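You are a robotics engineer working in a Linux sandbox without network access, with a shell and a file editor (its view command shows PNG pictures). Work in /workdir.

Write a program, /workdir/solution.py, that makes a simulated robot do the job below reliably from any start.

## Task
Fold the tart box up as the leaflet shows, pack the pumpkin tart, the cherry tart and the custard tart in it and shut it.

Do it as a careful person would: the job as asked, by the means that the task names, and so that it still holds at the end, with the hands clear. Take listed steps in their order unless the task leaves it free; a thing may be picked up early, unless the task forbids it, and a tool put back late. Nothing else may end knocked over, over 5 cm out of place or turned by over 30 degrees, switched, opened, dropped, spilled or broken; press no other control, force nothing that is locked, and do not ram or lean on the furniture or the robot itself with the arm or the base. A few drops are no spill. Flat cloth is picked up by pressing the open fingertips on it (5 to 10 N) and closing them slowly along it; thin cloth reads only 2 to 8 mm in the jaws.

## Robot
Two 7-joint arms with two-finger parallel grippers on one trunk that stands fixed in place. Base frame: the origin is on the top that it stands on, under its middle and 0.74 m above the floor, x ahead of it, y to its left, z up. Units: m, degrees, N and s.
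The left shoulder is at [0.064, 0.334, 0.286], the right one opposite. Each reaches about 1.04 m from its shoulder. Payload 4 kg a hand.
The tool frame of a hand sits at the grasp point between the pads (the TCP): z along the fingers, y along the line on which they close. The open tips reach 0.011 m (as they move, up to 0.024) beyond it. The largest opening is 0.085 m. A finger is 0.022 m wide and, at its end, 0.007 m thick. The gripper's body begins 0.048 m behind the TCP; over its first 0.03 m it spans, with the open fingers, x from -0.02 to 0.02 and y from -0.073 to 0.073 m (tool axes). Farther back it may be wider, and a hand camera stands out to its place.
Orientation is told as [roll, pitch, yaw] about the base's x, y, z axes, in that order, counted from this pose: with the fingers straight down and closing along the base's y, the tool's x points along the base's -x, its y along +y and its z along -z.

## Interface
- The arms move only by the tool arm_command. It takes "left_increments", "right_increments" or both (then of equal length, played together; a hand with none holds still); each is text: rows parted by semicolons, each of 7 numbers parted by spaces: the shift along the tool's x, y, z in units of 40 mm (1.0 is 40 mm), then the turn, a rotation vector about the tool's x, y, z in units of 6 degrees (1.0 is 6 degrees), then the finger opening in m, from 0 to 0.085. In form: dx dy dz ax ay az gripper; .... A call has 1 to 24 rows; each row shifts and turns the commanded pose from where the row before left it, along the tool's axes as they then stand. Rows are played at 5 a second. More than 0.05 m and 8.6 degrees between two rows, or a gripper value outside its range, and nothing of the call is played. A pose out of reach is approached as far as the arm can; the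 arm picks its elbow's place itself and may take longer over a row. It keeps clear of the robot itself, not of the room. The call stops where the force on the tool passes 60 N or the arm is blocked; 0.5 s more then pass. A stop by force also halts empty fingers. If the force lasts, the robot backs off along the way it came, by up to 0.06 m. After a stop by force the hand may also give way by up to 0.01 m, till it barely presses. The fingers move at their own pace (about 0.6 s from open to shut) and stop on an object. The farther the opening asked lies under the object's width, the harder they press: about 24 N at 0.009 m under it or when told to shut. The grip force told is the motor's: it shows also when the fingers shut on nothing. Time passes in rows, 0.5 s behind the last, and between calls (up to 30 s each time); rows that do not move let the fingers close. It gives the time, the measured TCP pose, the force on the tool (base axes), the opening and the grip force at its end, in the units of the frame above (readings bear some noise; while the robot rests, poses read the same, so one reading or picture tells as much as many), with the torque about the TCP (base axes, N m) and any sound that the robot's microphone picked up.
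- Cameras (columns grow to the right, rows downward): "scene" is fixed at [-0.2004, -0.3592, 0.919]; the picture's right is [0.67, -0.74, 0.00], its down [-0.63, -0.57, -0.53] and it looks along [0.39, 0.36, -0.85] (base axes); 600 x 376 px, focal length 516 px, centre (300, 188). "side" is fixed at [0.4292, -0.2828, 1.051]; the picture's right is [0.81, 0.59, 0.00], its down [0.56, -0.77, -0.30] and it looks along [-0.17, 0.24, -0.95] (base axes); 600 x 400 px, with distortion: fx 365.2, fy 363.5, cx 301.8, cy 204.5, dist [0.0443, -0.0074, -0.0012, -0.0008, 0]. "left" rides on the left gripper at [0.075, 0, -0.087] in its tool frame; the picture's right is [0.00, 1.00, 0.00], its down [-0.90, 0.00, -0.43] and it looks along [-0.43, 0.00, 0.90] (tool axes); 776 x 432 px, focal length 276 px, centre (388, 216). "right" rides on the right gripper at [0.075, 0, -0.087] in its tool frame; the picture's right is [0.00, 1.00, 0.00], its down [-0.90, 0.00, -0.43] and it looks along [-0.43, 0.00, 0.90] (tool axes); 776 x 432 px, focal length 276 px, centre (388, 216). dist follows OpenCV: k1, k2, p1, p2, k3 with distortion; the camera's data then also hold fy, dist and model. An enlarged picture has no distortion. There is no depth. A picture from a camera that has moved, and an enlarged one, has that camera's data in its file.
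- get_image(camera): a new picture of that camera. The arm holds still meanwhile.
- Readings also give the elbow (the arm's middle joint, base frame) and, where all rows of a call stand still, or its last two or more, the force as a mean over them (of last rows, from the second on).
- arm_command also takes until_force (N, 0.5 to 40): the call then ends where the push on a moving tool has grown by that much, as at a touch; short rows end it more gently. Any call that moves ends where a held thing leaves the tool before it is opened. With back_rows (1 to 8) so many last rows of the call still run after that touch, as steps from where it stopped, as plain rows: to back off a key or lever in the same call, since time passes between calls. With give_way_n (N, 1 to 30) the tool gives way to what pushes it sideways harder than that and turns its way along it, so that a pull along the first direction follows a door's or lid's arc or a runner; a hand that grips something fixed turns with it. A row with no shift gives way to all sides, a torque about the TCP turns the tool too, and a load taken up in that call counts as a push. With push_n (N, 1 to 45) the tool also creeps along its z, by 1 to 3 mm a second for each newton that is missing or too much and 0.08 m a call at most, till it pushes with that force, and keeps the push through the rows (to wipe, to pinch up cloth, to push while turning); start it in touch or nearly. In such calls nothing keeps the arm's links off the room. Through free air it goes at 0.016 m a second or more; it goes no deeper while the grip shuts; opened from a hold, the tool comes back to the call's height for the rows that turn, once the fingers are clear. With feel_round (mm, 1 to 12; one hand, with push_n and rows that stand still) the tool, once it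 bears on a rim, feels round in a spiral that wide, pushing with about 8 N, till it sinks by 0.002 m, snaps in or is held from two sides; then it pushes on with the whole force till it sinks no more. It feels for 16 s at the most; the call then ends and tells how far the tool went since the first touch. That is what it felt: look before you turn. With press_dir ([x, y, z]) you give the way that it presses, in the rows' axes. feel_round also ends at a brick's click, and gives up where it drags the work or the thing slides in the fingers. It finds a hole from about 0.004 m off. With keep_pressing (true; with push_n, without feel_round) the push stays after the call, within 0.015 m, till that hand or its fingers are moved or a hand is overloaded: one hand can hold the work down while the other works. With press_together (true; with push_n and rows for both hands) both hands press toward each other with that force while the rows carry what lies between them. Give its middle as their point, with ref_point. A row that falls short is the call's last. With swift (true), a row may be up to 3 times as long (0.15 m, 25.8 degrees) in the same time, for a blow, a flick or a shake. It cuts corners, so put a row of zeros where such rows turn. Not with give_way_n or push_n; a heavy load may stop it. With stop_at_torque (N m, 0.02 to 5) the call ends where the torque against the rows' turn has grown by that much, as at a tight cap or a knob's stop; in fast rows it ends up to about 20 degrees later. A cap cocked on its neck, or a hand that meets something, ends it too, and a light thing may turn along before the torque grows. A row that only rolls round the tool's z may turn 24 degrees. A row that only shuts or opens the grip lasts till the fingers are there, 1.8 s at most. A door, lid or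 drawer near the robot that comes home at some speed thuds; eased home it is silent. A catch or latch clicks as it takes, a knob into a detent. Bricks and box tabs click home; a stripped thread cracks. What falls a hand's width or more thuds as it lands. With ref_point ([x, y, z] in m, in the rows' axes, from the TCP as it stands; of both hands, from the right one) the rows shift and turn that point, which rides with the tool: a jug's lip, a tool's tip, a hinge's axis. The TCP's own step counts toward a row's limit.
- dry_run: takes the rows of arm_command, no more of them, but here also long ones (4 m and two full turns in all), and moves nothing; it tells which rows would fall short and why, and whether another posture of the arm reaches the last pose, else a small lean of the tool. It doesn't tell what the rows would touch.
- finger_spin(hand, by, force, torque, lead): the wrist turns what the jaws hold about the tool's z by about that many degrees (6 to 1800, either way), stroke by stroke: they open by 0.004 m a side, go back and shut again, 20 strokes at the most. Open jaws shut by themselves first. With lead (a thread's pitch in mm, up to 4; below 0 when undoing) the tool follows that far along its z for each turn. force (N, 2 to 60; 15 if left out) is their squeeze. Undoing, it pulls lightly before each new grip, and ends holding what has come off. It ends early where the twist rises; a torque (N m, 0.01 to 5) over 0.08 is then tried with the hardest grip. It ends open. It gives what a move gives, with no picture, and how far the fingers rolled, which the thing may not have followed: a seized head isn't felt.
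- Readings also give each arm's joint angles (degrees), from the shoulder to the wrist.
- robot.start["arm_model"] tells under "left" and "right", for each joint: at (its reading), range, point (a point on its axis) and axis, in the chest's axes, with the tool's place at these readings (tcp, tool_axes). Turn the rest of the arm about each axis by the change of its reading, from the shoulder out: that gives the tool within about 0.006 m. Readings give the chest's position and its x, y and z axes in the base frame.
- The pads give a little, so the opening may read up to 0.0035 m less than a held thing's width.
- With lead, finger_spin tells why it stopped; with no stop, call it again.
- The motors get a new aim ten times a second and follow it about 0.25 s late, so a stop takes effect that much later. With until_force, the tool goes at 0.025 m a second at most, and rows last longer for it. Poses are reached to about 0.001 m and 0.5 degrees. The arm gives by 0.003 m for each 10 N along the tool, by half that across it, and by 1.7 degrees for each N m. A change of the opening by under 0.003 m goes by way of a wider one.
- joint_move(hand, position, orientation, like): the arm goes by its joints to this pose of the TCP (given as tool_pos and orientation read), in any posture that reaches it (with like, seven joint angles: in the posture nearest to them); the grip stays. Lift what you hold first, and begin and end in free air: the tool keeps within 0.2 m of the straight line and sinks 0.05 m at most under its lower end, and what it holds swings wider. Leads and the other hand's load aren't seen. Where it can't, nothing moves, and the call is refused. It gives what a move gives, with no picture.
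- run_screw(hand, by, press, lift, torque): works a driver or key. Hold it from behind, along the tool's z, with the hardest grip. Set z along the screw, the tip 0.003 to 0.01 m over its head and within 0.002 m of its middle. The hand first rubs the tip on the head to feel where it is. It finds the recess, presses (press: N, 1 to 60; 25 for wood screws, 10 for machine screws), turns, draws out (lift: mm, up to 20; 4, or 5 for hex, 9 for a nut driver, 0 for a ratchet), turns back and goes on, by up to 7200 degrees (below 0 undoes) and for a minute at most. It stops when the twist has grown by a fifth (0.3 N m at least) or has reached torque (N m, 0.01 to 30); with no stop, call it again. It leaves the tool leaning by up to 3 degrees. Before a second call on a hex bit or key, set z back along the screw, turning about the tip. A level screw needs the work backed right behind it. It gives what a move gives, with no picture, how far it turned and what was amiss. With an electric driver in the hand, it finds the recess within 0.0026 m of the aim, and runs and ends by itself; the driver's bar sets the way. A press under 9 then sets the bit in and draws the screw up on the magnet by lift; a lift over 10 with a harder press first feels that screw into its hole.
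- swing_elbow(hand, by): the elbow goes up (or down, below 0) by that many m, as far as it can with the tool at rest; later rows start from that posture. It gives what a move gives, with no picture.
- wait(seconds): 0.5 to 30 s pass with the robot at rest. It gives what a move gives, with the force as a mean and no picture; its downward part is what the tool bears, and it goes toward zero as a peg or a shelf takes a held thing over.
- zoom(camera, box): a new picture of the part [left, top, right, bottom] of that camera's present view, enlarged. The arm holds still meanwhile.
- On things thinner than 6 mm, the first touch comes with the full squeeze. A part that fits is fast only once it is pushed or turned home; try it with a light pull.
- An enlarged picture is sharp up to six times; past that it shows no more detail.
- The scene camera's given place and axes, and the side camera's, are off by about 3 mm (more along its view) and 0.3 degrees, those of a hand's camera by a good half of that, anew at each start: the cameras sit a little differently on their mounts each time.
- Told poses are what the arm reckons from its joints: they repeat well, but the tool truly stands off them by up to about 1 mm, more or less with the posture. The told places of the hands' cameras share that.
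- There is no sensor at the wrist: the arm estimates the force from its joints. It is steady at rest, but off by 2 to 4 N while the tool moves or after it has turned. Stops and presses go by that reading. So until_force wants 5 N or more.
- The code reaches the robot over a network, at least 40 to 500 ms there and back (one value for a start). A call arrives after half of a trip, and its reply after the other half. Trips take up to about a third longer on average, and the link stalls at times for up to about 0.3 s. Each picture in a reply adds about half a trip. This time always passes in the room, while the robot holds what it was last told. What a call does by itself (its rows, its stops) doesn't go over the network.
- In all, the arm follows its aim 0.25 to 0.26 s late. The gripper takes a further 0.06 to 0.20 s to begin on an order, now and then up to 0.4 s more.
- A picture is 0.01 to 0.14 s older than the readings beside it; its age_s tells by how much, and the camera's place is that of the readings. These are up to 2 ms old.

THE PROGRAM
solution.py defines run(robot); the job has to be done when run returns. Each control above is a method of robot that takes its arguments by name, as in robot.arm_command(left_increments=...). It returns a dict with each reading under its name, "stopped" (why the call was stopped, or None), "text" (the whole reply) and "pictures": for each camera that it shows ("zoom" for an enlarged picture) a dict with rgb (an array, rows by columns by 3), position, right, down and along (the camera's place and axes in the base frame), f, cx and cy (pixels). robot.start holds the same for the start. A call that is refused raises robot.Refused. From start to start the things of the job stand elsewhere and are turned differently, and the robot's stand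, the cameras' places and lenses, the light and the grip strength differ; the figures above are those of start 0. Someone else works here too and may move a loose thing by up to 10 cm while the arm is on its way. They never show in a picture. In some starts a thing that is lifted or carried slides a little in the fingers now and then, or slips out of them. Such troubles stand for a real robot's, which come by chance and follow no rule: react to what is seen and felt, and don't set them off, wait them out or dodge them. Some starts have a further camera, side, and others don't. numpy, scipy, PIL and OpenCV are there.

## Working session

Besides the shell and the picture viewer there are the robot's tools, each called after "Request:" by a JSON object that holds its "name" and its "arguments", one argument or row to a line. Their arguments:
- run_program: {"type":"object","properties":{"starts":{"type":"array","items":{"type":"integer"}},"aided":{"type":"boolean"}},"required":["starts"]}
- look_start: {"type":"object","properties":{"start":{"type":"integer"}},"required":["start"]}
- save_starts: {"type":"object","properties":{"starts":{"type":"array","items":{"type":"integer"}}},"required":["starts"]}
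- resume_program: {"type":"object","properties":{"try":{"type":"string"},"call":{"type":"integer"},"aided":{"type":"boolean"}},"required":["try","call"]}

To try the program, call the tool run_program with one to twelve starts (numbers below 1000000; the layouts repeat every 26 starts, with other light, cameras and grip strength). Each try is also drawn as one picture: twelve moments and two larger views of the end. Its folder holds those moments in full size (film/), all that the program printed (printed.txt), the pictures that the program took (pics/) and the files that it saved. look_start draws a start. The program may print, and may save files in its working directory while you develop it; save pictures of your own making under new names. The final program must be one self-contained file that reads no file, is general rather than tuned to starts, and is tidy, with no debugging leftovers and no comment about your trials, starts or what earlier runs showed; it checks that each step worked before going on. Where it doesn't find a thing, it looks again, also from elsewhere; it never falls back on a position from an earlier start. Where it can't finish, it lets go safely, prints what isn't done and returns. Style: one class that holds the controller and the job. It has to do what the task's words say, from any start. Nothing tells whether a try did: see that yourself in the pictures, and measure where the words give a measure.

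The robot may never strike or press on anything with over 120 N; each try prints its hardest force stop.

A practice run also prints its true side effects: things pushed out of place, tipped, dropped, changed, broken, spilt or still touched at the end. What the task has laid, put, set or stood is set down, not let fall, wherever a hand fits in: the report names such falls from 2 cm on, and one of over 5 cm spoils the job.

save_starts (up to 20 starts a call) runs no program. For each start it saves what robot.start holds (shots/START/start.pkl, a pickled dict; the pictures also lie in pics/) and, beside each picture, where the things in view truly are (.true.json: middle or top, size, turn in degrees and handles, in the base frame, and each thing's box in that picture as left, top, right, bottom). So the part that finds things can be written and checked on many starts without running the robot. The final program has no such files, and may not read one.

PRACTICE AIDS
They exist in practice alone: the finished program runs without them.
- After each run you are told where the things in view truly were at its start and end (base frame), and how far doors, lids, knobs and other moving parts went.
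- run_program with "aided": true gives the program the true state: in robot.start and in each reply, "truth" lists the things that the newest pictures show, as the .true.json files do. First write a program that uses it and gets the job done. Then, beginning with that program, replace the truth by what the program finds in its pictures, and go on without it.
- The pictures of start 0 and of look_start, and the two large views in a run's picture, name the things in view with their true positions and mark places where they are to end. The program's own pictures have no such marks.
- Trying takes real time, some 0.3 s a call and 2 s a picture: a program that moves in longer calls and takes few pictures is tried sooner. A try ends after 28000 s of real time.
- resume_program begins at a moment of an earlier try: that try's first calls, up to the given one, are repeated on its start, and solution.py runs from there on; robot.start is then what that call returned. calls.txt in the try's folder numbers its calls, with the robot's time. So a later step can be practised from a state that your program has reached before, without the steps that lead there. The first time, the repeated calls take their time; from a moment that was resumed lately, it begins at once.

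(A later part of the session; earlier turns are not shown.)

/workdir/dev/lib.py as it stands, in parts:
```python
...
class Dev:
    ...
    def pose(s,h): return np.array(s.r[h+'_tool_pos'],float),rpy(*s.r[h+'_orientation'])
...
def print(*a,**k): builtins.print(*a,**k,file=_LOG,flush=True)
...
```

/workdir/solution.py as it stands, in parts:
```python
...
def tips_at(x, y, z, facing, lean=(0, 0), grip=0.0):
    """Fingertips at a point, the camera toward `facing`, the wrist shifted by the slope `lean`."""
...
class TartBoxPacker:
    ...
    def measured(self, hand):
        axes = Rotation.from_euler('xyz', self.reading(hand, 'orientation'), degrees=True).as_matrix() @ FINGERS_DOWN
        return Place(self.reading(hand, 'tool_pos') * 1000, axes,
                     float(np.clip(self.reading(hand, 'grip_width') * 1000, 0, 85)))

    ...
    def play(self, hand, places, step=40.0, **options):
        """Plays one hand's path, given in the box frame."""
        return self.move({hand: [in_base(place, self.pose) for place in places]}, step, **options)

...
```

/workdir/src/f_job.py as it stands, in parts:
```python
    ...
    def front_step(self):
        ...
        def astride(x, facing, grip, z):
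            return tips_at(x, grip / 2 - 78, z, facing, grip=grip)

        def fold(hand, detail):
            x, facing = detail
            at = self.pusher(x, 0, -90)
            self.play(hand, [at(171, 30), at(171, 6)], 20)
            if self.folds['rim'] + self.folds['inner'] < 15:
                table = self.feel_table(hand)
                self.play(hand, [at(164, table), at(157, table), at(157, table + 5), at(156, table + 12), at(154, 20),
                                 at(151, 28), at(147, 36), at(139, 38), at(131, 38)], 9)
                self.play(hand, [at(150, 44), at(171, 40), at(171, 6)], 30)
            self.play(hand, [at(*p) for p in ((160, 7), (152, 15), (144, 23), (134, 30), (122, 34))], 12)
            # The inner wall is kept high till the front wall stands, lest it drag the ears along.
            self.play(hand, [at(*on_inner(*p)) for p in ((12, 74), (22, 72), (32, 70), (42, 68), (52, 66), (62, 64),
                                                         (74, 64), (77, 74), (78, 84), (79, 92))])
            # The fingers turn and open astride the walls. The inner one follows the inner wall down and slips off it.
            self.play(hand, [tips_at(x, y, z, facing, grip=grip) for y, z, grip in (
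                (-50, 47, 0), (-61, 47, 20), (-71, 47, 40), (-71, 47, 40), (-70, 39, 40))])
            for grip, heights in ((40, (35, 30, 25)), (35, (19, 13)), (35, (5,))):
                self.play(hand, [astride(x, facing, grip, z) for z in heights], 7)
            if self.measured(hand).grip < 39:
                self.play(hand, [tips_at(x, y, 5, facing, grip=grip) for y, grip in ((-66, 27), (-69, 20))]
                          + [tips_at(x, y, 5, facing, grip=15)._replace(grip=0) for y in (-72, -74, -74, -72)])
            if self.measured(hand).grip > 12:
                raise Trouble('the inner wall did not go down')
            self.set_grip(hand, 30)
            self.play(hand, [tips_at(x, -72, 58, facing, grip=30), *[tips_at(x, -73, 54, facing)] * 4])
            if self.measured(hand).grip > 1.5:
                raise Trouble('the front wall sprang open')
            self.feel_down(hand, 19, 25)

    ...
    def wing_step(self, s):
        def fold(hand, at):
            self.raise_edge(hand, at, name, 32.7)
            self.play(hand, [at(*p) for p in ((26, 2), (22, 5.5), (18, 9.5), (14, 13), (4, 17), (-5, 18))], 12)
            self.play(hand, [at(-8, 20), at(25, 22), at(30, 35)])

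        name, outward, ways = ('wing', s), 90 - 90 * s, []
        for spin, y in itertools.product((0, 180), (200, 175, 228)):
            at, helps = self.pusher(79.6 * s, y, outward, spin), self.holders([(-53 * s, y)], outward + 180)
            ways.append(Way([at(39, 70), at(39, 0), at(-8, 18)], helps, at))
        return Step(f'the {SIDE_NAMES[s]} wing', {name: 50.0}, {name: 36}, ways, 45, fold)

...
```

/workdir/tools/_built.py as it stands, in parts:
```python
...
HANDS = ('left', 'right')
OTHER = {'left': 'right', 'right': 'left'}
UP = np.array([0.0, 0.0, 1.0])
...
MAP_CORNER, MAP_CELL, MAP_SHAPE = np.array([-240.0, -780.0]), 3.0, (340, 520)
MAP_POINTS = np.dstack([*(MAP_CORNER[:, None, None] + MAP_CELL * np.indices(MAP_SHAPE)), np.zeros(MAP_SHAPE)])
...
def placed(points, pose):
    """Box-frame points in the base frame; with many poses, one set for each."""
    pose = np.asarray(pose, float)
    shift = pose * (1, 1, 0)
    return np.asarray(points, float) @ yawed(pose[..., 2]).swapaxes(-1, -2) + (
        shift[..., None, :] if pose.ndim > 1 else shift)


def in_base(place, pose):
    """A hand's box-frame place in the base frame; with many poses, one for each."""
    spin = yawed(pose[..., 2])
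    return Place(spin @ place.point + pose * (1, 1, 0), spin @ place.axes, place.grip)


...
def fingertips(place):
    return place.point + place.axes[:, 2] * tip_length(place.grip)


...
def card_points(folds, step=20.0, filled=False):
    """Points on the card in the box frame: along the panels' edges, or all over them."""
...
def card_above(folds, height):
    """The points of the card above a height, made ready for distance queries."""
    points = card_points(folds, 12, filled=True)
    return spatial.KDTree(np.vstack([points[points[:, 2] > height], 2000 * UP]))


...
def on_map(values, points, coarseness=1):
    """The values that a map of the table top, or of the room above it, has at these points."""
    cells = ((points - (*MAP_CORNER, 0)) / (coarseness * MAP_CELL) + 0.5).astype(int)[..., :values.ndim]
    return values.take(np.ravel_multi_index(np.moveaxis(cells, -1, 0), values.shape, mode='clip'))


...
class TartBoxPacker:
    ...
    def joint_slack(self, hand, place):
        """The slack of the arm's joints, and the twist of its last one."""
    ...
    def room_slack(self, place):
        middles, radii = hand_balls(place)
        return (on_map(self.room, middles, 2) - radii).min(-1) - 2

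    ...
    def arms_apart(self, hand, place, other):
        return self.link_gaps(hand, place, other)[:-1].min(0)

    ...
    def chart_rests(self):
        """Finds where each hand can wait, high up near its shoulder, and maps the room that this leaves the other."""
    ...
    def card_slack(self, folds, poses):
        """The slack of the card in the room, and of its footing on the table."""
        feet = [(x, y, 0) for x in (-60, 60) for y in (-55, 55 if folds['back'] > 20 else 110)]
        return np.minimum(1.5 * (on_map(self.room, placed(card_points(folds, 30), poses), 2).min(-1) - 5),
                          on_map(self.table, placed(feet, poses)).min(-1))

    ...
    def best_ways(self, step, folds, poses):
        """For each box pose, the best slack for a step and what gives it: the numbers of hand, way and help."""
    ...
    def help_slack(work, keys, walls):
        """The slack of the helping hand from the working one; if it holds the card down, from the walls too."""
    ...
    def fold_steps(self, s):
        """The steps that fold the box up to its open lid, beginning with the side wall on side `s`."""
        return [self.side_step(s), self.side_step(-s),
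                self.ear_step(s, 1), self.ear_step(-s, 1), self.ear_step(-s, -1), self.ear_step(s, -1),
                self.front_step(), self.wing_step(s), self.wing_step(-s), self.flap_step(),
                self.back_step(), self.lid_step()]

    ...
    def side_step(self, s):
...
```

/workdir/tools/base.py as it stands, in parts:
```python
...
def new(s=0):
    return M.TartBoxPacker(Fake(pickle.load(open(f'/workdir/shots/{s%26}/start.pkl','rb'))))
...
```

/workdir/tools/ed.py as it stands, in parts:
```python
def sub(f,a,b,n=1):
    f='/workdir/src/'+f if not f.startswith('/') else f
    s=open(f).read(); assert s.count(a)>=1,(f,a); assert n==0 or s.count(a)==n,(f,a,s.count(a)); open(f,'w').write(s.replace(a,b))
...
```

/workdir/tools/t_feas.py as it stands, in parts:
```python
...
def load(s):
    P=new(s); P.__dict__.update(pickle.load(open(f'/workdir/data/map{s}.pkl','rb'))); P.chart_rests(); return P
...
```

```bash
cd /workdir; cat src/e_look.py; cat tools/base.py tools/t_flow.py tools/t_why.py; ls runs | tail -5; ls runs/*067* | head -30
```

```text
    # ================================================================ looking

    def survey(self):
        """Pictures of the whole table from high up, three from each hand."""
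        rounds, views = {}, []
        for hand, side in zip(HANDS, (1, -1)):
            places = [tips_at(x, side * y, 335, side * facing, -lean * heading(side * facing)[:2])
                      for x, y, facing, lean in ((325, 160, 90, 0.08), (360, 150, 0, 0.25), (340, 160, -90, 0.25))]
            rounds[hand] = places[::-1] if self.reading(hand, 'joint angles')[6] > -25 else places
        if self.room is None:
            first, second = sorted(HANDS, key=lambda hand: self.aim[hand].point @ self.shoulder[hand])
            try:
                self.jump(first, rounds[first][0])
            except self.robot.Refused:
                first, second = second, first
                self.jump(first, rounds[first][0])
            self.jump(second, rounds[second][0])
        else:
            self.travel({hand: rounds[hand][0] for hand in HANDS})
        for stop in range(3):
            self.move({hand: [rounds[hand][stop]] for hand in HANDS})
            views += [self.snap(hand) for hand in HANDS]
        self.resync(*HANDS)
        return views

    def view_of(self, point, avoid=()):
        """Brings a hand over a point and takes a picture; `avoid` lists camera places that were used before."""
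        choices = []
        for hand, angle, radius, height, facing in itertools.product(
                HANDS, range(0, 360, 45), (40, 110, 190), (200, 320), (-50, 0, 50)):
            place = tips_at(*(point + radius * heading(angle))[:2], height, angle + facing)
            lens = place.point + place.axes @ (75, 0, -87)
            if self.hand_slack(hand, place) > 8 and all(np.linalg.norm(lens - used) > 130 for used in avoid):
                choices.append((radius + abs(height - 320) / 2 + abs(abs(facing) - 50) / 2, hand, place))
        if not choices:
            raise Trouble('no camera can be brought there')
        _, hand, place = min(choices, key=lambda choice: choice[0])
        self.travel_alone(hand, [place])
        return self.snap(hand)

    def find_box(self, views):
        """The best fit of the box, folded as it is, anywhere on the table."""
        slack = {name: 3.0 if self.folds[name] > 10 else 0.5 for name in CREASES}
        return best_of(self.fit_box(views, pose, self.folds, slack) for pose in self.search_box(
            views, (250, 0), np.array([260, 440]), np.arange(-180, 180, 2.5)))

    def find_tarts(self, views, names, centre=(250, 0), half=(400, 720)):
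        """The middles of the named tarts' tops, as far as the views show them."""
        found, merits = {}, {}
        for view in views:
            lens = self.camera(view)[0]
            for name, point, merit in self.spot_tarts(view, centre, half, BOARD_HEIGHT + TART_TOP):
                merit += unit(lens - point)[2]
                if name in names and merit > merits.get(name, 0):
                    height = self.height_under(point) + TART_TOP
                    found[name], merits[name] = lens + (point - lens) * (height - lens[2]) / (point - lens)[2], merit
        return found

    def height_under(self, point):
        """The height of what a tart at this point stands on: the board, the card or the table."""
        if outside_by(PANELS['floor'][1], in_box(point, self.pose)) < 0:
            return CARD
        return BOARD_HEIGHT * (self.board is None or outside_by(BOARD_OUTLINE, in_box(point, self.board)) < 0)

    def boxed(self, name):
        """Whether this tart was last seen within the box's walls."""
        return outside_by(PANELS['floor'][1], in_box(self.tarts[name], self.pose)) < -18

    def chart(self, views):
        """Finds the tarts and their board in the views, and maps the room round them."""
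        self.tarts = self.find_tarts(views, TARTS)
        if self.tarts:
            points, normals = along_outline(BOARD_OUTLINE, 5.0)
            self.board = self.sweep(views, points + UP * BOARD_HEIGHT, bearing(normals),
                                    np.median(list(self.tarts.values()), 0)[:2], np.array([100, 100]),
                                    np.arange(-90, 90, 3.0))[0]
        self.chart_table(views)
        self.chart_room()

    def take_stock(self):
        """Finds the flat blank and the tarts, and learns the cameras' errors and the room."""
        for _ in range(2):
            views = self.survey()
            pose = self.find_box(views).pose
            self.learn_tint(views, pose)
            fit = self.fit_box(views, pose, self.folds, dict.fromkeys(CREASES, 0.3), learn=True)
            if fit.agreement > 0.7:
                break
        else:
            raise Trouble('the blank was not found')
        self.pose = fit.pose
        self.chart(views)
        for turn_number in range(4):
            if len(self.tarts) == len(TARTS) and all(self.free_at(tart, 75) for tart in self.tarts.values()):
                return
            spot = np.mean(list(self.tarts.values()), 0) if self.tarts else (220, 480 * (-1) ** turn_number, 0)
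            views.append(self.view_of(np.array(spot), [view.origin for view in views[6:]]))
            self.chart(views)
        if len(self.tarts) < len(TARTS):
            raise Trouble('not every tart was found')

    def free_at(self, point, radius):
        return self.free[near_points([point], radius)].all()

    def glance(self):
        """Makes sure, from where the hands are, that the box still lies where it did."""
        fit, _ = self.see_box([self.snap(hand) for hand in HANDS], {}, 30)
        if fit.agreement < 0.45 or self.distance(self.pose, fit.pose) > 12:
            raise Trouble('the box is not where it was')
        self.pose = fit.pose

    def look(self, worked=()):
        """Lifts the hands and finds the box and its folds again, from elsewhere too if that leaves a doubt."""
        self.lift_hands(*HANDS, height=card_points(self.folds)[:, 2].max().clip(40, 140) + 150)
        views = [self.snap(hand) for hand in HANDS]
        fit, sure = self.see_box(views, worked)
        with contextlib.suppress(Trouble):
            while not sure and len(views) < 4:
                views.append(self.view_of(self.pose * (1, 1, 0), [view.origin for view in views]))
                fit, sure = self.see_box(views, worked)
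        if fit.agreement < 0.6:
            views = self.survey()
            self.pose = self.find_box(views).pose
            fit, _ = self.see_box(views, worked)
        if fit.agreement < 0.55:
            raise Trouble('the box was not found')
        self.pose, self.folds = fit.pose, fit.folds
        return views

    @staticmethod
    def distance(one, two):
        return np.linalg.norm((one - two)[:2]) + 2.5 * abs(wrap(one[2] - two[2]))

    def see_box(self, views, worked, trust=3):
        """The best fit of the box to these views, and whether they leave no doubt of it.

        `worked` holds the angles to which creases were to be folded; they may have stayed anywhere short of them.
        A fit that is not as expected has to beat one that is by the score `trust`.
        """
        def fit_from(pose, folds):
            fit = self.fit_box(views, pose, folds, slack)
            return fit._replace(score=fit.score - trust * differs(fit, self.pose, self.folds))

        def differs(fit, pose, folds):
            return self.distance(fit.pose, pose) > 7 or any(abs(fit.folds[name] - folds[name]) > 15 for name in worked)

        slack = {name: 12.0 if name in worked else 4.0 if self.folds[name] > 10 else 1.0 for name in CREASES}
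        fits = [fit_from(self.pose, self.folds)]
        if fits[0].agreement < 0.84:
            fits += [fit_from(self.pose + 13 * heading(self.pose[2] + way), self.folds) for way in range(0, 360, 45)]
        for half, spin, enough in ((44, 14, 0.78), (130, 44, 0.7)):
            if best_of(fits).agreement < enough:
                fits += [fit_from(pose, self.folds) for pose in self.search_box(
                    views, self.pose[:2], np.array([half, half]), self.pose[2] + np.arange(-spin, spin, 2))]
        for _ in range(2 if worked else 0):
            best = fit_from(best_of(fits).pose, best_of(fits).folds)
            guesses = [{name: share * worked[name] for name in worked} for share in np.arange(10) / 8]
            fits = [best] + [fit for fit in fits if self.distance(fit.pose, best.pose) > 7] + [
                fit_from(best.pose, {**best.folds, **guess}) for guess in guesses]
        best = best_of(fits)
        lead = best.score - max([0] + [fit.score for fit in fits if differs(fit, best.pose, best.folds)])
        witnesses = sum(len(self.edges_in(view, best.pose, best.folds).index) > 50 for view in views)
        self.dbg = f'a{best.agreement:.2f} d{best.doubt:.1f} m{lead:.0f} n{len(fits)} w{witnesses}'
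        return best, best.agreement > 0.68 and best.doubt < 2.2 and lead > 6 and witnesses > bool(worked)
# offline harness: builds the class from src parts
import pickle,numpy as np,glob,time,cv2
from PIL import Image
np.set_printoptions(precision=2,suppress=True,linewidth=200)
def source(parts=None):
    fs=sorted(glob.glob('/workdir/src/[a-y]_*.py')); return ''.join(open(f).read() for f in fs)
open('/workdir/tools/_built.py','w').write(source())
from _built import *
import _built as M
class Fake:
    def __init__(s,start): s.start=start
    class Refused(Exception): pass
def new(s=0):
    return M.TartBoxPacker(Fake(pickle.load(open(f'/workdir/shots/{s%26}/start.pkl','rb'))))
def views_of(P,raw):
    out=[]
    for v in raw:
        if v['cam'] in HANDS: P.state.update(v['r']); out.append(P.to_view(v['cam'],v))
    return out
def true_pose(T):
    b=T['tart box']; A=[];Bq=[]
    for n,l in (('left side',(-84,0)),('right side',(84,0)),('front wall',(0,-76.5)),('back wall',(0,76.5))):
        if n in T and T[n]['at']==b['at']: A.append(l); Bq.append(np.array(T[n]['pivot'][:2])*1000)
    A=np.array(A+[(0,0)],float); Bq=np.array(Bq+[np.array(b['centre'][:2])*1000]); a=np.radians(b['yaw']); A0=A-A.mean(0); B0=Bq-Bq.mean(0)
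    r=A0@np.array([[np.cos(a),np.sin(a)],[-np.sin(a),np.cos(a)]]); a+=(r[:,0]*B0[:,1]-r[:,1]*B0[:,0]).sum()/((A0**2).sum()+3400)
    c=Bq.mean(0)-A.mean(0)@np.array([[np.cos(a),np.sin(a)],[-np.sin(a),np.cos(a)]])
    return np.array([*c,np.degrees(a)])
def overlay(P,v,pose,folds,reach=2,k=1):
    im=(cv2.cvtColor(v.colour,cv2.COLOR_Lab2RGB)*255).clip(0,255).astype(np.uint8); im[v.clear==0]//=2; im[v.clear==0,2]+=50
    im=cv2.resize(im,None,fx=k,fy=k,interpolation=cv2.INTER_CUBIC); e=P.edges_in(v,pose,folds)
    if len(e.index):
        off,st=P.match_edges(v,e,reach)
        for p,o,s,sc in zip(e.pixel,off,st,e.scale):
            cv2.circle(im,tuple(np.round(((p+.5)*k-.5)*8).astype(int)),8,(0,200,0) if s>.15 and abs(o/sc)<.6+.6/sc else (255,0,0),-1,cv2.LINE_AA,3)
    return im
from t_feas import *
import inspect,os
class Dry(M.TartBoxPacker):
    T=0; pics=0; cur=''
    def call(s,name,**a):
        if name=='wait': s.T+=a['seconds']
        elif name=='arm_command': s.T+=0.9+0.2*(1+max(v.count(';') for k,v in a.items() if 'incr' in k))
        return {'stopped':None,'text':''}
    def measured(s,h):
        if not hasattr(s,'aim'): return super().measured(h)
        p=s.aim[h]; return p._replace(grip=52.4 if p.grip==48 else p.grip)
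    def move(s,paths,step=40.,**o):
        rows=s.cut_into_rows(paths,step); n=len(next(iter(rows.values()))); S={h:stacked(rows[h]) if h in rows else stacked([s.aim[h]]*n) for h in HANDS}
        w={'apart':s.robot_apart('left',S['left'],S['right']).min()}
        for h in rows: w[h+'j']=s.joint_slack(h,S[h])[0].min(); w[h+'r']=s.room_slack(S[h]).min()
        bad={k:round(float(v)) for k,v in w.items() if v<-3}
        if bad and 'tart' not in s.cur: print('   ',s.cur,[f.function for f in inspect.stack()[1:4]],bad)
        return super().move(paths,step,**o)
    def feel_down(s,h,d,f):
        who=inspect.stack()[1].function; z={'hold_down':3,'feel_table':0,'take_tart':10,'set_tart':5,'shut':41,'fold':41}[who]
        s.T+=2; s.aim[h]=raised(s.aim[h],z-fingertips(s.aim[h])[2]); return z
    def snap(s,h): s.pics+=1; s.T+=.3
    def see_box(s,v,w,t=0): return Fit(1,1,1,s.pose,s.folds),True
    def look_for_tart(s,h,n): s.pics+=1; return np.zeros(3)
    def take_stock(s):
        s.chart_rests()
        for h,side in zip(HANDS,(1,-1)): s.aim[h]=tips_at(340,side*160,335,-side*90,-.25*heading(-side*90)[:2])
    def plan_moves(s,steps):
        f=f'/tmp/plan_{s.s}_{len(steps)}_{steps[0].name}_{s.pose.round()}.pkl'
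        r=super().plan_moves(steps); print('  plan',len(steps),'%.1f'%r[0],sum(len(m) for _,m in r[1].values())); return r
    def attempt(s,steps): s.cur=steps[0].name; return super().attempt(steps)
for k in map(int,sys.argv[1:]):
    P=Dry(Fake(pickle.load(open(f'/workdir/shots/{k%26}/start.pkl','rb')))); P.__dict__.update(pickle.load(open(f'/workdir/data/map{k}.pkl' if k<26 else sorted(glob.glob(f'/workdir/runs/*_start{k}/map.pkl'))[0],'rb'))); P.s=k
    t=time.time(); print('start',k); P.run(); print('  T %.0f pics %d cpu %.0f'%(P.T,P.pics,time.time()-t))
from t_feas import *
def why(P,st,folds,pose,n=4):
    rows=[]
    for hand,(w,way) in itertools.product(HANDS,enumerate(st.ways)):
        for k,keys in enumerate(way.helps or [None]):
            c={'card':float(min(P.card_slack(folds,pose),P.card_slack({**folds,**st.folds},pose)))}
            for tag,h,ks in (('w',hand,way.keys),('h',OTHER[hand],keys or [])):
                for i,key in enumerate(ks):
                    pl=in_base(key,pose); m,r=hand_balls(pl)
                    c[f'{tag}{i}joint']=float(P.joint_slack(h,pl)[0]); c[f'{tag}{i}room']=float((P.room_at(m)-r).min()-2)
                    if fingertips(key)[2]<8: c[f'{tag}{i}table']=float(P.table_at(pl.point))
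            if keys: c['arms']=float(min(P.arms_apart(hand,in_base(key,pose),in_base(keys[-1],pose)) for key in way.keys))
            rows.append((sum(min(v,5) for v in c.values())-5*len(c),hand,w,k,{a:round(b) for a,b in c.items() if b<8}))
    return sorted(rows,key=lambda r:-r[0])[:n]
if __name__=='__main__':
    P=load(int(sys.argv[1]))
    for side in (1,-1):
        st=P.side_step(side); R=[]
        for x in np.arange(100,330,25.):
            for y in np.arange(50,350,25.):
                p=np.array([x,y,P.pose[2]])
                if P.card_slack(P.folds,p)>-25: R.append((why(P,st,P.folds,p,1)[0],x,y))
        for r in sorted(R,key=lambda r:-r[0][0])[:6]: print(side,r[1:],r[0][1:])
067_start91
067_start92
067_start93
067_start97
067_start98
runs/067_start78:
calls.txt
film
film.png
log.txt
map.pkl
pics
printed.txt
recs.pkl
solution.py
state.pkl
trace.txt

runs/067_start87:
calls.txt
film
film.png
log.txt
map.pkl
pics
printed.txt
recs.pkl
solution.py
state.pkl
trace.txt

runs/067_start88:
calls.txt
film
film.png
```

```bash
cd /workdir/tools; cat ed.py t_feas.py; cat > /tmp/e1.py <<'EOF'
from ed import *
sub('f_job.py',"""            for grip, heights in ((40, (35, 30, 25)), (35, (19, 13)), (35, (5,))):
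                self.play(hand, [astride(x, facing, grip, z) for z in heights], 7)
            if self.measured(hand).grip < 39:
                self.play(hand, [tips_at(x, y, 5, facing, grip=grip) for y, grip in ((-66, 27), (-69, 20))]
                          + [tips_at(x, y, 5, facing, grip=15)._replace(grip=0) for y in (-72, -74, -74, -72)])
""","""            for stage in ((39.8, 35), (43, 32), (43, 28)), ((39.8, 22), (36.6, 16)), ((36.6, 9), (33, 5)):
                self.play(hand, [astride(x, facing, grip, z) for grip, z in stage], 7)
            self.play(hand, [tips_at(x, y, 5, facing, grip=grip) for y, grip in ((-66, 27), (-69, 20))]
                      + [tips_at(x, y, 5, facing, grip=15)._replace(grip=0) for y in (-72, -74, -74, -72)])
""")
sub('f_job.py',"(200, 175, 228)","(205, 228, 190)")
EOF
python /tmp/e1.py 2>&1 || PYTHONPATH=. python /tmp/e1.py; grep -n "39.8" ../src/f_job.py; grep -n -B3 -A12 "astride(x, facing, grip, z) for" ../runs/06[0-6]*_start*/solution.py | head -60
```

```text
def sub(f,a,b,n=1):
    f='/workdir/src/'+f if not f.startswith('/') else f
    s=open(f).read(); assert s.count(a)>=1,(f,a); assert n==0 or s.count(a)==n,(f,a,s.count(a)); open(f,'w').write(s.replace(a,b))
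def between(f,a,b,new):
    f='/workdir/src/'+f if not f.startswith('/') else f
    s=open(f).read(); i=s.index(a); j=s.index(b,i+1) if b else len(s); open(f,'w').write(s[:i]+new+s[j:])
from base import *
import sys,itertools
def load(s):
    P=new(s); P.__dict__.update(pickle.load(open(f'/workdir/data/map{s}.pkl','rb'))); P.chart_rests(); return P
def allsteps(P,side): return P.fold_steps(side)+[P.tart_step(n) for n in TARTS]+[P.tuck_step(),P.shut_step()]
if __name__=='__main__':
  P=load(0)
  for st in allsteps(P,1):
    g=[round(float(min(hands_apart(stacked(w.keys),k).min() for k in keys))) for w in st.ways for keys in w.helps]
    print(st.name,len(st.ways),g[:30])
  for s in map(int,sys.argv[1:]):
    P=load(s); steps=allsteps(P,1)
    poses=np.stack(np.meshgrid(np.arange(0,540,18.),np.arange(-420,420,18.),np.arange(36)*10.,indexing='ij'),-1).reshape(-1,3)
    folds=dict(P.folds); out=[]
    t=time.time()
    for st in steps:
        ok=P.card_slack(folds,poses)>0
        b,c=P.best_ways(st,folds,poses[ok]); folds={**folds,**st.folds}
        out.append(f'{st.name[4:14]}:{(b>0).sum()}/{(b>10).sum()}/{b.max():.0f}')
    print(s,P.pose,'%.1fs'%(time.time()-t),' '.join(out))
Traceback (most recent call last):
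  File "/tmp/e1.py", line 1, in <module>
    from ed import *
ModuleNotFoundError: No module named 'ed'
168:            for stage in ((39.8, 35), (43, 32), (43, 28)), ((39.8, 22), (36.6, 16)), ((36.6, 9), (33, 5)):
../runs/066_start55/solution.py-1443-            self.play(hand, [tips_at(x, y, z, facing, grip=grip) for y, z, grip in (
../runs/066_start55/solution.py-1444-                (-50, 47, 0), (-61, 47, 20), (-71, 47, 40), (-71, 47, 40), (-70, 39, 40))])
../runs/066_start55/solution.py-1445-            for grip, heights in ((40, (35, 30, 25)), (35, (19, 13)), (35, (5,))):
../runs/066_start55/solution.py:1446:                self.play(hand, [astride(x, facing, grip, z) for z in heights], 7)
../runs/066_start55/solution.py-1447-            if self.measured(hand).grip < 39:
../runs/066_start55/solution.py-1448-                self.play(hand, [tips_at(x, y, 5, facing, grip=grip) for y, grip in ((-66, 27), (-69, 20))]
../runs/066_start55/solution.py-1449-                          + [tips_at(x, y, 5, facing, grip=15)._replace(grip=0) for y in (-72, -74, -74, -72)])
../runs/066_start55/solution.py-1450-            if self.measured(hand).grip > 12:
../runs/066_start55/solution.py-1451-                raise Trouble('the inner wall did not go down')
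../runs/066_start55/solution.py-1452-            self.set_grip(hand, 30)
../runs/066_start55/solution.py-1453-            self.play(hand, [tips_at(x, -72, 58, facing, grip=30), *[tips_at(x, -73, 54, facing)] * 4])
../runs/066_start55/solution.py-1454-            if self.measured(hand).grip > 1.5:
../runs/066_start55/solution.py-1455-                raise Trouble('the front wall sprang open')
../runs/066_start55/solution.py-1456-            self.feel_down(hand, 19, 25)
../runs/066_start55/solution.py-1457-
../runs/066_start55/solution.py-1458-        ways = []
```

View /workdir/runs/067_start93/film.png

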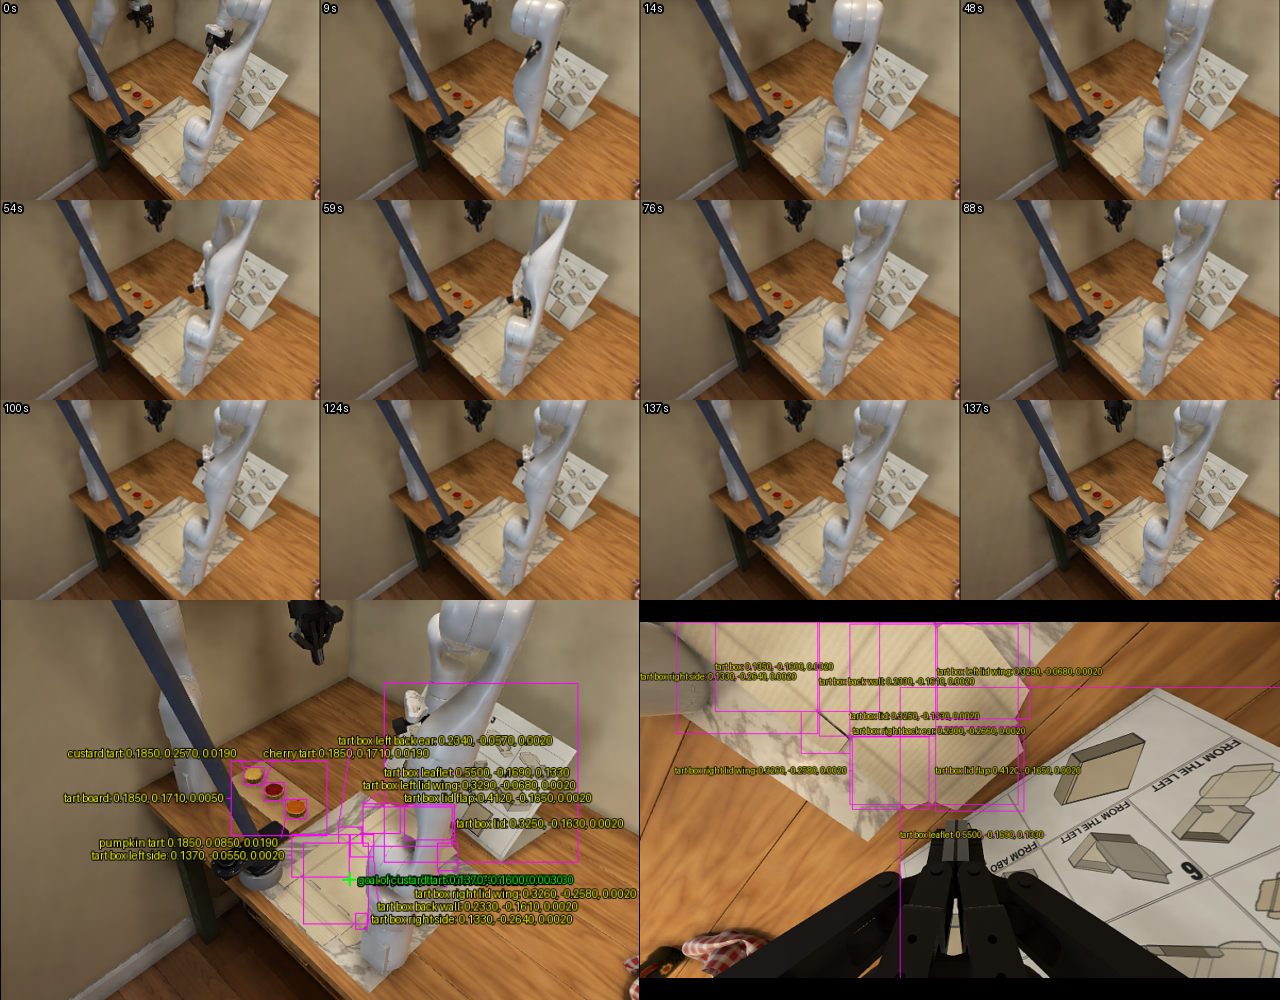

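```bash
cd /workdir; cat runs/067_start93/printed.txt | head -20; head -c 2500 runs/067_start93/log.txt; for r in 063 064 065; do f=$(ls runs/${r}_start*/solution.py | head -1); echo $f; grep -n -A9 "The fingers turn and open astride" $f; done
```

```text
the left side wall: the box did not come to a place with room
the left side wall: the box did not come to a place with room
the left side wall: the box did not come to a place with room
the left side wall: the box did not come to a place with room
the left side wall: the box did not come to a place with room
the left side wall: the box did not come to a place with room
the left side wall: the box did not come to a place with room
[13 t18] stock [ 102.8 -159.2  -91.3] board [185.4 171.3 -90. ] {'pumpkin': array([184.9,  85.1]), 'cherry': array([185.4, 171.3]), 'custard': array([185.9, 257.3])}
[13 t18] plan 2 cost 1000008.2 moves 2 5s
[13 t18] plan 2 cost 1000007.8 moves 2 5s
[13 t18] STEP the left side wall
[13 t18] plan 17 cost 1000033.6 moves 7 39s
[13 t18] TROUBLE the box did not come to a place with room make_room<make_room
[15 t18]   look mv[ 0.1  0.1 -0. ] err[-0.1 -0.2  0.1]  a0.92 d0.9 m54 n11 w2  | true s-=0 
[15 t18] STEP the left side wall
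[15 t18] shift right [  0. 230.] to [ 138.8 -159.2  -91.3]
[22 t54]   look mv[ 0.   0.2 -0.1] err[-0.2 -0.2  0.1]  a0.94 d1.0 m143 n1 w2   
[30 t62]   look mv[-3.4 -0.7  0.3] err[ 0.3  0.4 -0.1]  a0.94 d0.9 m186 n1 w2   
[30 t62] plan 17 cost 1000029.8 moves 6 29s
[30 t62] TROUBLE the box did not come to a place with room make_room<make_room
[33 t76]   look mv[-0.3 -0.4  0.1] err[ 0.2  0.6 -0.1]  a0.95 d0.9 m34 n11 w2  | true s-=0 
[33 t76] STEP the left side wall
[33 t76] plan 17 cost 1000030.2 moves 6 11s
[33 t76] TROUBLE the box did not come to a place with room make_room<make_room
[35 t76]   look mv[-0.2 -0.6  0.1] err[ 0.1  0.6 -0.1]  a0.95 d0.9 m36 n11 w2  | true s-=0 
[35 t76] STEP the left side wall
[35 t76] plan 17 cost 1000030.2 moves 6 11s
[35 t76] TROUBLE the box did not come to a place with room make_room<make_room
[37 t76]   look mv[-0.1 -0.6  0.1] err[ 0.1  0.6 -0.1]  a0.95 d0.9 m33 n11 w2  | true s-=0 
[37 t76] STEP the left side wall
[37 t76] plan 17 cost 1000030.2 moves 6 11s
[37 t76] TROUBLE the box did not come to a place with room make_room<make_room
[39 t76]   look mv[-0.1 -0.6  0.1] err[ 0.1  0.6 -0.1]  a0.96 d0.9 m32 n11 w2  | true s-=0 
[39 t76] STEP the left side wall
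[39 t76] plan 17 cost 1000030.2 moves 6 11s
[39 t76] TROUBLE the box did not come to a place with room make_room<make_room
[41 t76]   look mv[-0.1 -0.6  0.1] err[ 0.2  0.6 -0.1]  a0.95 d0.9 m34 n11 w2  | true s-=0 
[41 t76] STEP the left side wall
[41 t76] plan 17 cost 1000030.2 moves 6 11s
[41 t76] TROUBLE the box did not come to a place with room make_room<make_room
[43 t76]   look mv[-0.2 -0.6  0.1] err[ 0.1  0.6 -0.1]  a0.96 d0.9 m33 n11 w2  | true s-=0 
[43 t76] STEP the left side wall
[43 t76] plan 17 cost 1000030.2 moves 6 11s
[43 t76] TROUBLE the box did not come to a place with room make_room<make_room
[43 t76] gave up
[43 t76] END  real 349 elbow -0.3518
runs/063_start43/solution.py
runs/064_start53/solution.py
runs/065_start55/solution.py
```

```bash
cd /workdir/tools; cat > t_why.py <<'EOF'
from t_feas import *
def loadrun(k):
    P=new(k); P.__dict__.update(pickle.load(open(sorted(glob.glob(f'/workdir/runs/*_start{k}/map.pkl'))[0],'rb'))); P.chart_rests(); return P
def why(P,st,folds,pose,n=4):
    rows=[]; walls=card_above(folds,12)
    for hand,(w,way) in itertools.product(HANDS,enumerate(st.ways)):
        for k,keys in enumerate(way.helps or [None]):
            c={'card':float(min(P.card_slack(folds,pose),P.card_slack({**folds,**st.folds},pose)))}
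            for tag,h,ks in (('w',hand,way.keys),('h',OTHER[hand],keys or [])):
                for i,key in enumerate(ks):
                    pl=in_base(key,pose)
                    c[f'{tag}{i}joint']=float(P.joint_slack(h,pl)[0]); c[f'{tag}{i}room']=float(P.room_slack(pl))
                    if fingertips(key)[2]<8: c[f'{tag}{i}table']=float(on_map(P.table,pl.point))
            if keys: c['arms']=float(min(P.arms_apart(hand,in_base(key,pose),in_base(keys[-1],pose)) for key in way.keys)); c['help']=P.help_slack(way.keys,keys,walls)
            rows.append((min(c.values()),hand,w,k,{a:round(b) for a,b in c.items() if b<3}))
    return sorted(rows,key=lambda r:-r[0])[:n]
if __name__=='__main__':
    P=loadrun(int(sys.argv[1])); print(P.pose,P.lean_room,{h:len(r) for h,r in P.rests.items()})
    xs,ys=np.arange(60,330,18.),np.arange(-260,100,18.)
    poses=np.stack(np.meshgrid(xs,ys,[P.pose[2]],indexing='ij'),-1).reshape(-1,3)
    print('ys',ys.astype(int))
    print('card'); print(np.column_stack([xs,P.card_slack(P.folds,poses).reshape(len(xs),-1).clip(-99,99)]).astype(int))
    for side in (1,-1):
        print('side',side); print(np.column_stack([xs,P.best_ways(P.side_step(side),P.folds,poses)[0].reshape(len(xs),-1)]).astype(int))
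    im=np.zeros(MAP_SHAPE+(3,),np.uint8); im[P.free]=(90,90,90); im[P.table>0,1]+=60
    for p in placed(card_points(P.folds,5),P.pose): im[tuple(((p[:2]-MAP_CORNER)/3).astype(int))]=(255,255,0)
    for z,c in ((10,(255,0,0)),(150,(0,0,255))):
        r=on_map(P.room,MAP_POINTS+z*UP,2); im[np.abs(r)<3.1]=c
    Image.fromarray(im[::-1,::-1]).resize((1040,680),0).save('/tmp/m.png')
EOF
python t_why.py 93
```

```text
[ 102.75 -159.19  -91.29] {'left': np.int64(37), 'right': np.int64(115)} {'left': 2, 'right': 12}
ys [-260 -242 -224 -206 -188 -170 -152 -134 -116  -98  -80  -62  -44  -26   -8   10   28   46   64   82]
card
[[ 60 -71 -66 -55 -48 -41 -28 -12   6   6   6 -12 -39 -57 -57 -57 -57 -57 -57 -57 -57]
 [ 78 -75 -66 -48 -35 -21  -3   6   6   6   6 -15 -40 -57 -57 -57 -57 -57 -57 -57 -57]
 [ 96 -48 -48 -41 -28 -12   6   6   6   6   6 -15 -40 -57 -57 -57 -57 -57 -57 -57 -57]
 [114 -21 -21 -21  -3   6   6   6   6   6   6 -15 -40 -57 -57 -57 -57 -57 -57 -57 -57]
 [132   6   6   6   6   6   6   6   6   6   0 -21 -39 -57 -57 -57 -57 -57 -57 -57 -57]
 [150 -12 -12 -12  -3  -3   6   6   6   6  -3 -21 -48 -57 -57 -57 -57 -57 -57 -57 -57]
 [168 -39 -39 -35 -30 -23 -21 -15 -12 -12  -3 -23 -48 -57 -57 -57 -57 -57 -57 -57 -57]
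 [186 -60 -51 -48 -48 -48 -48 -40 -39 -31 -30 -28 -48 -57 -57 -57 -57 -57 -57 -57 -57]
 [204 -66 -71 -75 -68 -75 -75 -66 -66 -57 -57 -51 -48 -57 -57 -57 -57 -57 -57 -57 -57]
 [222 -93 -94 -93 -94 -93 -93 -93 -91 -84 -66 -57 -55 -57 -57 -57 -57 -57 -57 -57 -57]
 [240 -99 -99 -99 -94 -99 -99 -99 -99 -85 -83 -83 -75 -79 -79 -77 -83 -83 -75 -75 -66]
 [258 -99 -99 -99 -93 -99 -99 -99 -99 -91 -99 -99 -99 -99 -99 -99 -99 -99 -99 -99 -79]
 [276 -99 -99 -99 -99 -99 -99 -99 -99 -99 -99 -99 -99 -99 -99 -99 -99 -99 -99 -99 -88]
 [294 -99 -99 -99 -99 -99 -99 -99 -99 -99 -99 -99 -99 -99 -99 -99 -99 -99 -99 -99 -99]
 [312 -99 -99 -99 -99 -99 -99 -99 -99 -99 -99 -99 -99 -99 -99 -99 -99 -99 -99 -99 -99]]
side 1
[[ 60  -5  -5  -5  -5  -5  -5  -5  -5  -5  -5  -5  -5  -5  -5  -5  -5  -5  -5  -5  -5]
 [ 78  -5  -5  -5  -5  -5  -5  -5  -5  -5  -5  -5  -5  -5  -5  -5  -5  -5  -5  -5  -5]
 [ 96  -5  -5  -5  -5  -5  -5  -5  -5  -5  -5  -5  -5  -5  -5  -5  -5  -5  -5  -5  -5]
 [114  -5  -5  -5  -5  -5  -5  -5  -5  -5  -5  -5  -5  -5  -5  -5  -5  -5  -5  -5  -5]
 [132  -5  -5  -5  -5  -5  -5  -5  -5  -5  -5  -5  -5  -5  -5  -5  -5  -5  -5  -5  -5]
 [150  -5  -5  -5  -5  -5  -5  -5  -5  -5  -5  -5  -5  -5  -5  -5  -5  -5  -5  -5  -5]
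 [168  -5  -5  -5  -5  -5  -5  -5  -5  -5  -5  -5  -5  -5  -5  -5  -5  -5  -5  -5  -5]
 [186  -5  -5  -5  -5  -5  -5  -5  -5  -5  -5  -5  -5  -5  -5  -5  -5  -5  -5  -5  -5]
 [204  -5  -5  -5  -5  -5  -5  -5  -5  -5  -5  -5  -5  -5  -5  -5  -5  -5  -5  -5  -5]
 [222  -5  -5  -5  -5  -5  -5  -5  -5  -5  -5  -5  -5  -5  -5  -5  -5  -5  -5  -5  -5]
 [240  -5  -5  -5  -5  -5  -5  -5  -5  -5  -5  -5  -5  -5  -5  -5  -5  -5  -5  -5  -5]
 [258  -5  -5  -5  -5  -5  -5  -5  -5  -5  -5  -5  -5  -5  -5  -5  -5  -5  -5  -5  -5]
 [276  -5  -5  -5  -5  -5  -5  -5  -5  -5  -5  -5  -5  -5  -5  -5  -5  -5  -5  -5  -5]
 [294  -5  -5  -5  -5  -5  -5  -5  -5  -5  -5  -5  -5  -5  -5  -5  -5  -5  -5  -5  -5]
 [312  -5  -5  -5  -5  -5  -5  -5  -5  -5  -5  -5  -5  -5  -5  -5  -5  -5  -5  -5  -5]]
side -1
[[ 60  -5  -5  -5  -5  -5  -5  -5  -5  -5  -5  -5  -5  -5  -5  -5  -5  -5  -5  -5  -5]
 [ 78  -5  -5  -5  -5  -5  -5  -5  -5  -5  -5  -5  -5  -5  -5  -5  -5  -5  -5  -5  -5]
 [ 96  -5  -5  -5  -5  -5  -5  -5  -5  -5  -5  -5  -5  -5  -5  -5  -5  -5  -5  -5  -5]
 [114  -5  -5  -5  -5  -5  -5  -5  -5  -5  -5  -5  -5  -5  -5  -5  -5  -5  -5  -5  -5]
 [132  -5  -5  -5  -5  -5  -5  -5  -5  -5  -5  -5  -5  -5  -5  -5  -5  -5  -5  -5  -5]
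 [150  -5  -5  -5  -5  -5  -5  -5  -5  -5  -5  -5  -5  -5  -5  -5  -5  -5  -5  -5  -5]
 [168  -5  -5  -5  -5  -5  -5  -5  -5  -5  -5  -5  -5  -5  -5  -5  -5  -5  -5  -5  -5]
 [186  -5  -5  -5  -5  -5  -5  -5  -5  -5  -5  -5  -5  -5  -5  -5  -5  -5  -5  -5  -5]
 [204  -5  -5  -5  -5  -5  -5  -5  -5  -5  -5  -5  -5  -5  -5  -5  -5  -5  -5  -5  -5]
 [222  -5  -5  -5  -5  -5  -5  -5  -5  -5  -5  -5  -5  -5  -5  -5  -5  -5  -5  -5  -5]
 [240  -5  -5  -5  -5  -5  -5  -5  -5  -5  -5  -5  -5  -5  -5  -5  -5  -5  -5  -5  -5]
 [258  -5  -5  -5  -5  -5  -5  -5  -5  -5  -5  -5  -5  -5  -5  -5  -5  -5  -5  -5  -5]
 [276  -5  -5  -5  -5  -5  -5  -5  -5  -5  -5  -5  -5  -5  -5  -5  -5  -5  -5  -5  -5]
 [294  -5  -5  -5  -5  -5  -5  -5  -5  -5  -5  -5  -5  -5  -5  -5  -5  -5  -5  -5  -5]
 [312  -5  -5  -5  -5  -5  -5  -5  -5  -5  -5  -5  -5  -5  -5  -5  -5  -5  -5  -5  -5]]
```

View /tmp/m.png

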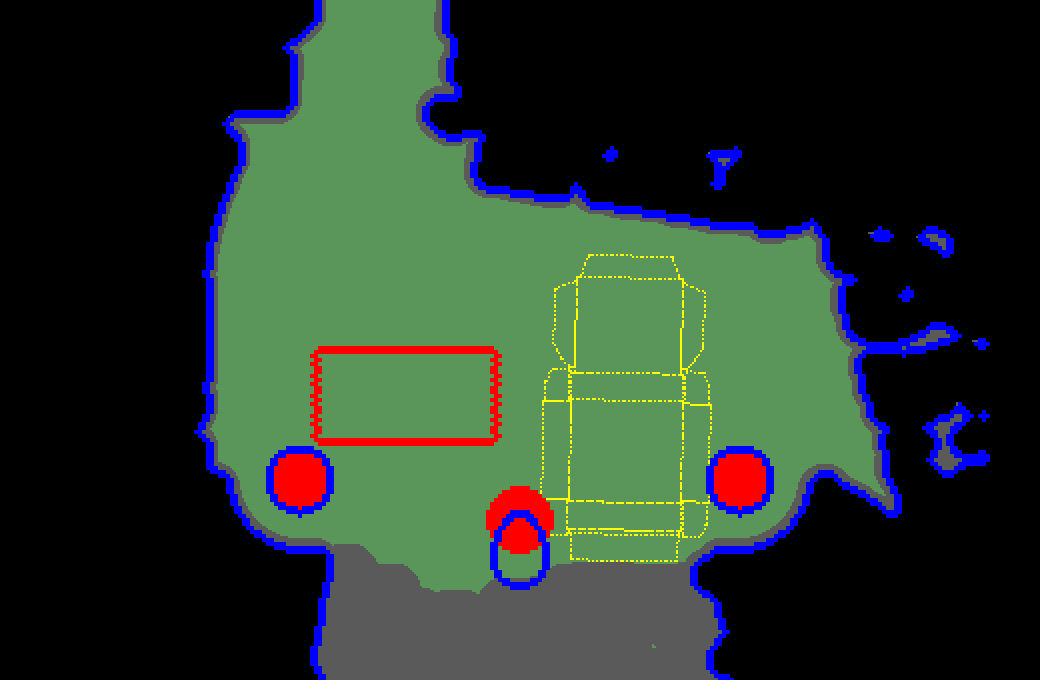

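```bash
cd /workdir/tools; cat > /tmp/w2.py <<'EOF'
from t_why import *
P=loadrun(93)
for side in (1,-1):
    st=P.side_step(side)
    for x,y in ((150,-150),(150,-116),(132,-116),(132,-190),(132,-240),(105,-110)):
        print(side,x,y,[r[1:] for r in why(P,st,P.folds,np.array([x,y,P.pose[2]]),2)])
P2=load(15); print(P2.pose,P2.lean_room)
steps=P.fold_steps(1)
poses=np.stack(np.meshgrid(np.arange(0,540,18.),np.arange(-420,420,18.),np.arange(36)*10.,indexing='ij'),-1).reshape(-1,3)
folds=dict(P.folds)
for st in steps:
    ok=P.card_slack(folds,poses)>0
    b,c=P.best_ways(st,folds,poses[ok]); folds={**folds,**st.folds}
    print(st.name,ok.sum(),(b>-5).sum(),(b>3).sum(),b.max(),poses[ok][np.argsort(-b)[:3]].tolist())
EOF
PYTHONPATH=. python /tmp/w2.py; sed -n 1,400p ../src/d_see.py | grep -n -A75 "def chart_table"
```

```text
261:    def chart_table(self, views):
262-        """Maps the table top and the open air beyond its edges; all else counts as standing in the way."""
263-        corner, cell = np.array([-1200.0, -1600.0]), 8.0
264-        floor = cv2.GaussianBlur(self.agreement_at(views, -TABLE_HEIGHT, corner, cell, (400, 400)), (0, 0), 4)
265-        air = np.zeros(MAP_SHAPE, bool)
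266-        for view in views:
267-            below = view.origin + (MAP_POINTS - view.origin) * (1 + TABLE_HEIGHT / view.origin[2])
268-            air |= self.from_above(view, view.clear, 0)[1] * self.sample(
269-                floor, (below[..., :2] - corner)[..., ::-1] / cell) > 0.15
270-        table = cv2.GaussianBlur(self.agreement_at(views, 0), (0, 0), 2) > 0.22
271-        known = [*placed(card_points(self.folds, filled=True), self.pose), *self.board_points()]
272-        table |= near_points(known, 30) | near_points([(0, 0, 0), *self.shoulder.values()], 115)
273-        free = signed_distance(signed_distance(table | air, MAP_CELL) > -14, MAP_CELL) > 14
274-        gaps, _ = ndimage.label(~free)
275-        free |= np.bincount(gaps.ravel())[gaps] * MAP_CELL ** 2 < 6000
276-        self.free = signed_distance(free, MAP_CELL) > 10
277-        beyond = signed_distance(signed_distance(air & ~table, MAP_CELL) > 15, MAP_CELL) > -15
278-        self.table = signed_distance(free & ~beyond, MAP_CELL) - 25
279-
280-    def chart_room(self):
281-        """Maps how far each point over the table lies from everything that is in the way."""
282-        cell = 2 * MAP_CELL
283-        points = MAP_POINTS[::2, ::2, None] + np.outer(np.arange(0, 400, cell), UP)
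284-        x, y, z = np.moveaxis(points, -1, 0)
285-        overhead = (z > 290) & (x > 0) & (x + np.abs(y) < 620) & (np.abs(y) < 370)
286-        low = near_points(self.board_points(), 8) | near_points(
287-            [tart for name, tart in self.tarts.items() if not self.boxed(name)], TART_RADIUS)
288-        free = (self.free[::2, ::2, None] | overhead) & ~(low[::2, ::2, None] & (z <= 30))
289-        near = (x < 140) & (z >= 12)
290-        for a, b, radius in [*MAST, *((shoulder * (1, 1, 0), shoulder, 48) for shoulder in self.shoulder.values())]:
291-            free[near] &= segment_gap(points[near], points[near], np.array(a), np.array(b)) > radius
292-        self.room = signed_distance(free, cell)
293-        self.chart_rests()
294-
295-    def spot_tarts(self, view, centre, half, height):
296-        """The tarts that a view shows near a point, taken to have their tops at this height: name, place, score."""
297-        cell, corner = 1.5, np.asarray(centre[:2]) - half - 36
298-        shape = tuple(np.broadcast_to(2 * (np.asarray(half) + 36) / cell, 2).astype(int))
299-        laid, valid = self.from_above(view, view.colour, height, corner, cell, shape)
300-        tint = cv2.GaussianBlur(laid[..., 1:] / (laid[..., :1] + 16), (0, 0), 1.0)
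301-        marks = np.dstack([tint[..., 0], tint[..., 1] - 2 * tint[..., 0]])
302-        rays = heading(np.arange(0, 360, 22.5))[:, :2] / cell
303-
304-        def ring(image, radius):
305-            return np.array([cv2.warpAffine(image, np.float32([[1, 0, -dy], [0, 1, -dx]]), shape[::-1])
306-                             for dx, dy in rays * radius])
307-
308-        seen = ring(valid, 19) * ring(valid, 26) > 0.99
309-        contrast = np.arctan((ring(marks, 19) - ring(marks, 26)) / 0.2) * seen[..., None]
310-        score = np.sort(contrast, 0)[2:9].mean(0).max(-1) * (seen.sum(0) >= 13)
311-        spotted = []
312-        for peak in np.argwhere((score > 0.55) & (score == ndimage.maximum_filter(score, 21))):
313-            patch = tuple(slice(max(at - 6, 0), at + 7) for at in peak)
314-            middle = np.array([part.start for part in patch]) + ndimage.center_of_mass(
315-                (score[patch] - 0.7 * score[tuple(peak)]).clip(0))
316-            filling = self.sample(tint, np.vstack([middle + rays * radius for radius in (6, 12, 17)])[:, ::-1])
317-            colour = np.median(filling, 0)
318-            blotchy = np.median(np.linalg.norm(filling - colour, axis=1)) / np.linalg.norm(colour)
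319-            for name, (low, high, depth) in FILLINGS.items():
320-                merit = score[tuple(peak)] - blotchy / 2
321-                if low < bearing(colour) < high and np.linalg.norm(colour) > depth and merit > 0.55:
322-                    spotted.append((name, np.array([*(corner + cell * middle), height]), merit))
323-        return spottedTraceback (most recent call last):
  File "/tmp/w2.py", line 1, in <module>
    from t_why import *
  File "/workdir/tools/t_why.py", line 1, in <module>
    from t_feas import *
  File "/workdir/tools/t_feas.py", line 1, in <module>
    from base import *
  File "/workdir/tools/base.py", line 2, in <module>
    import pickle,numpy as np,glob,time,cv2
ModuleNotFoundError: No module named 'cv2'
```

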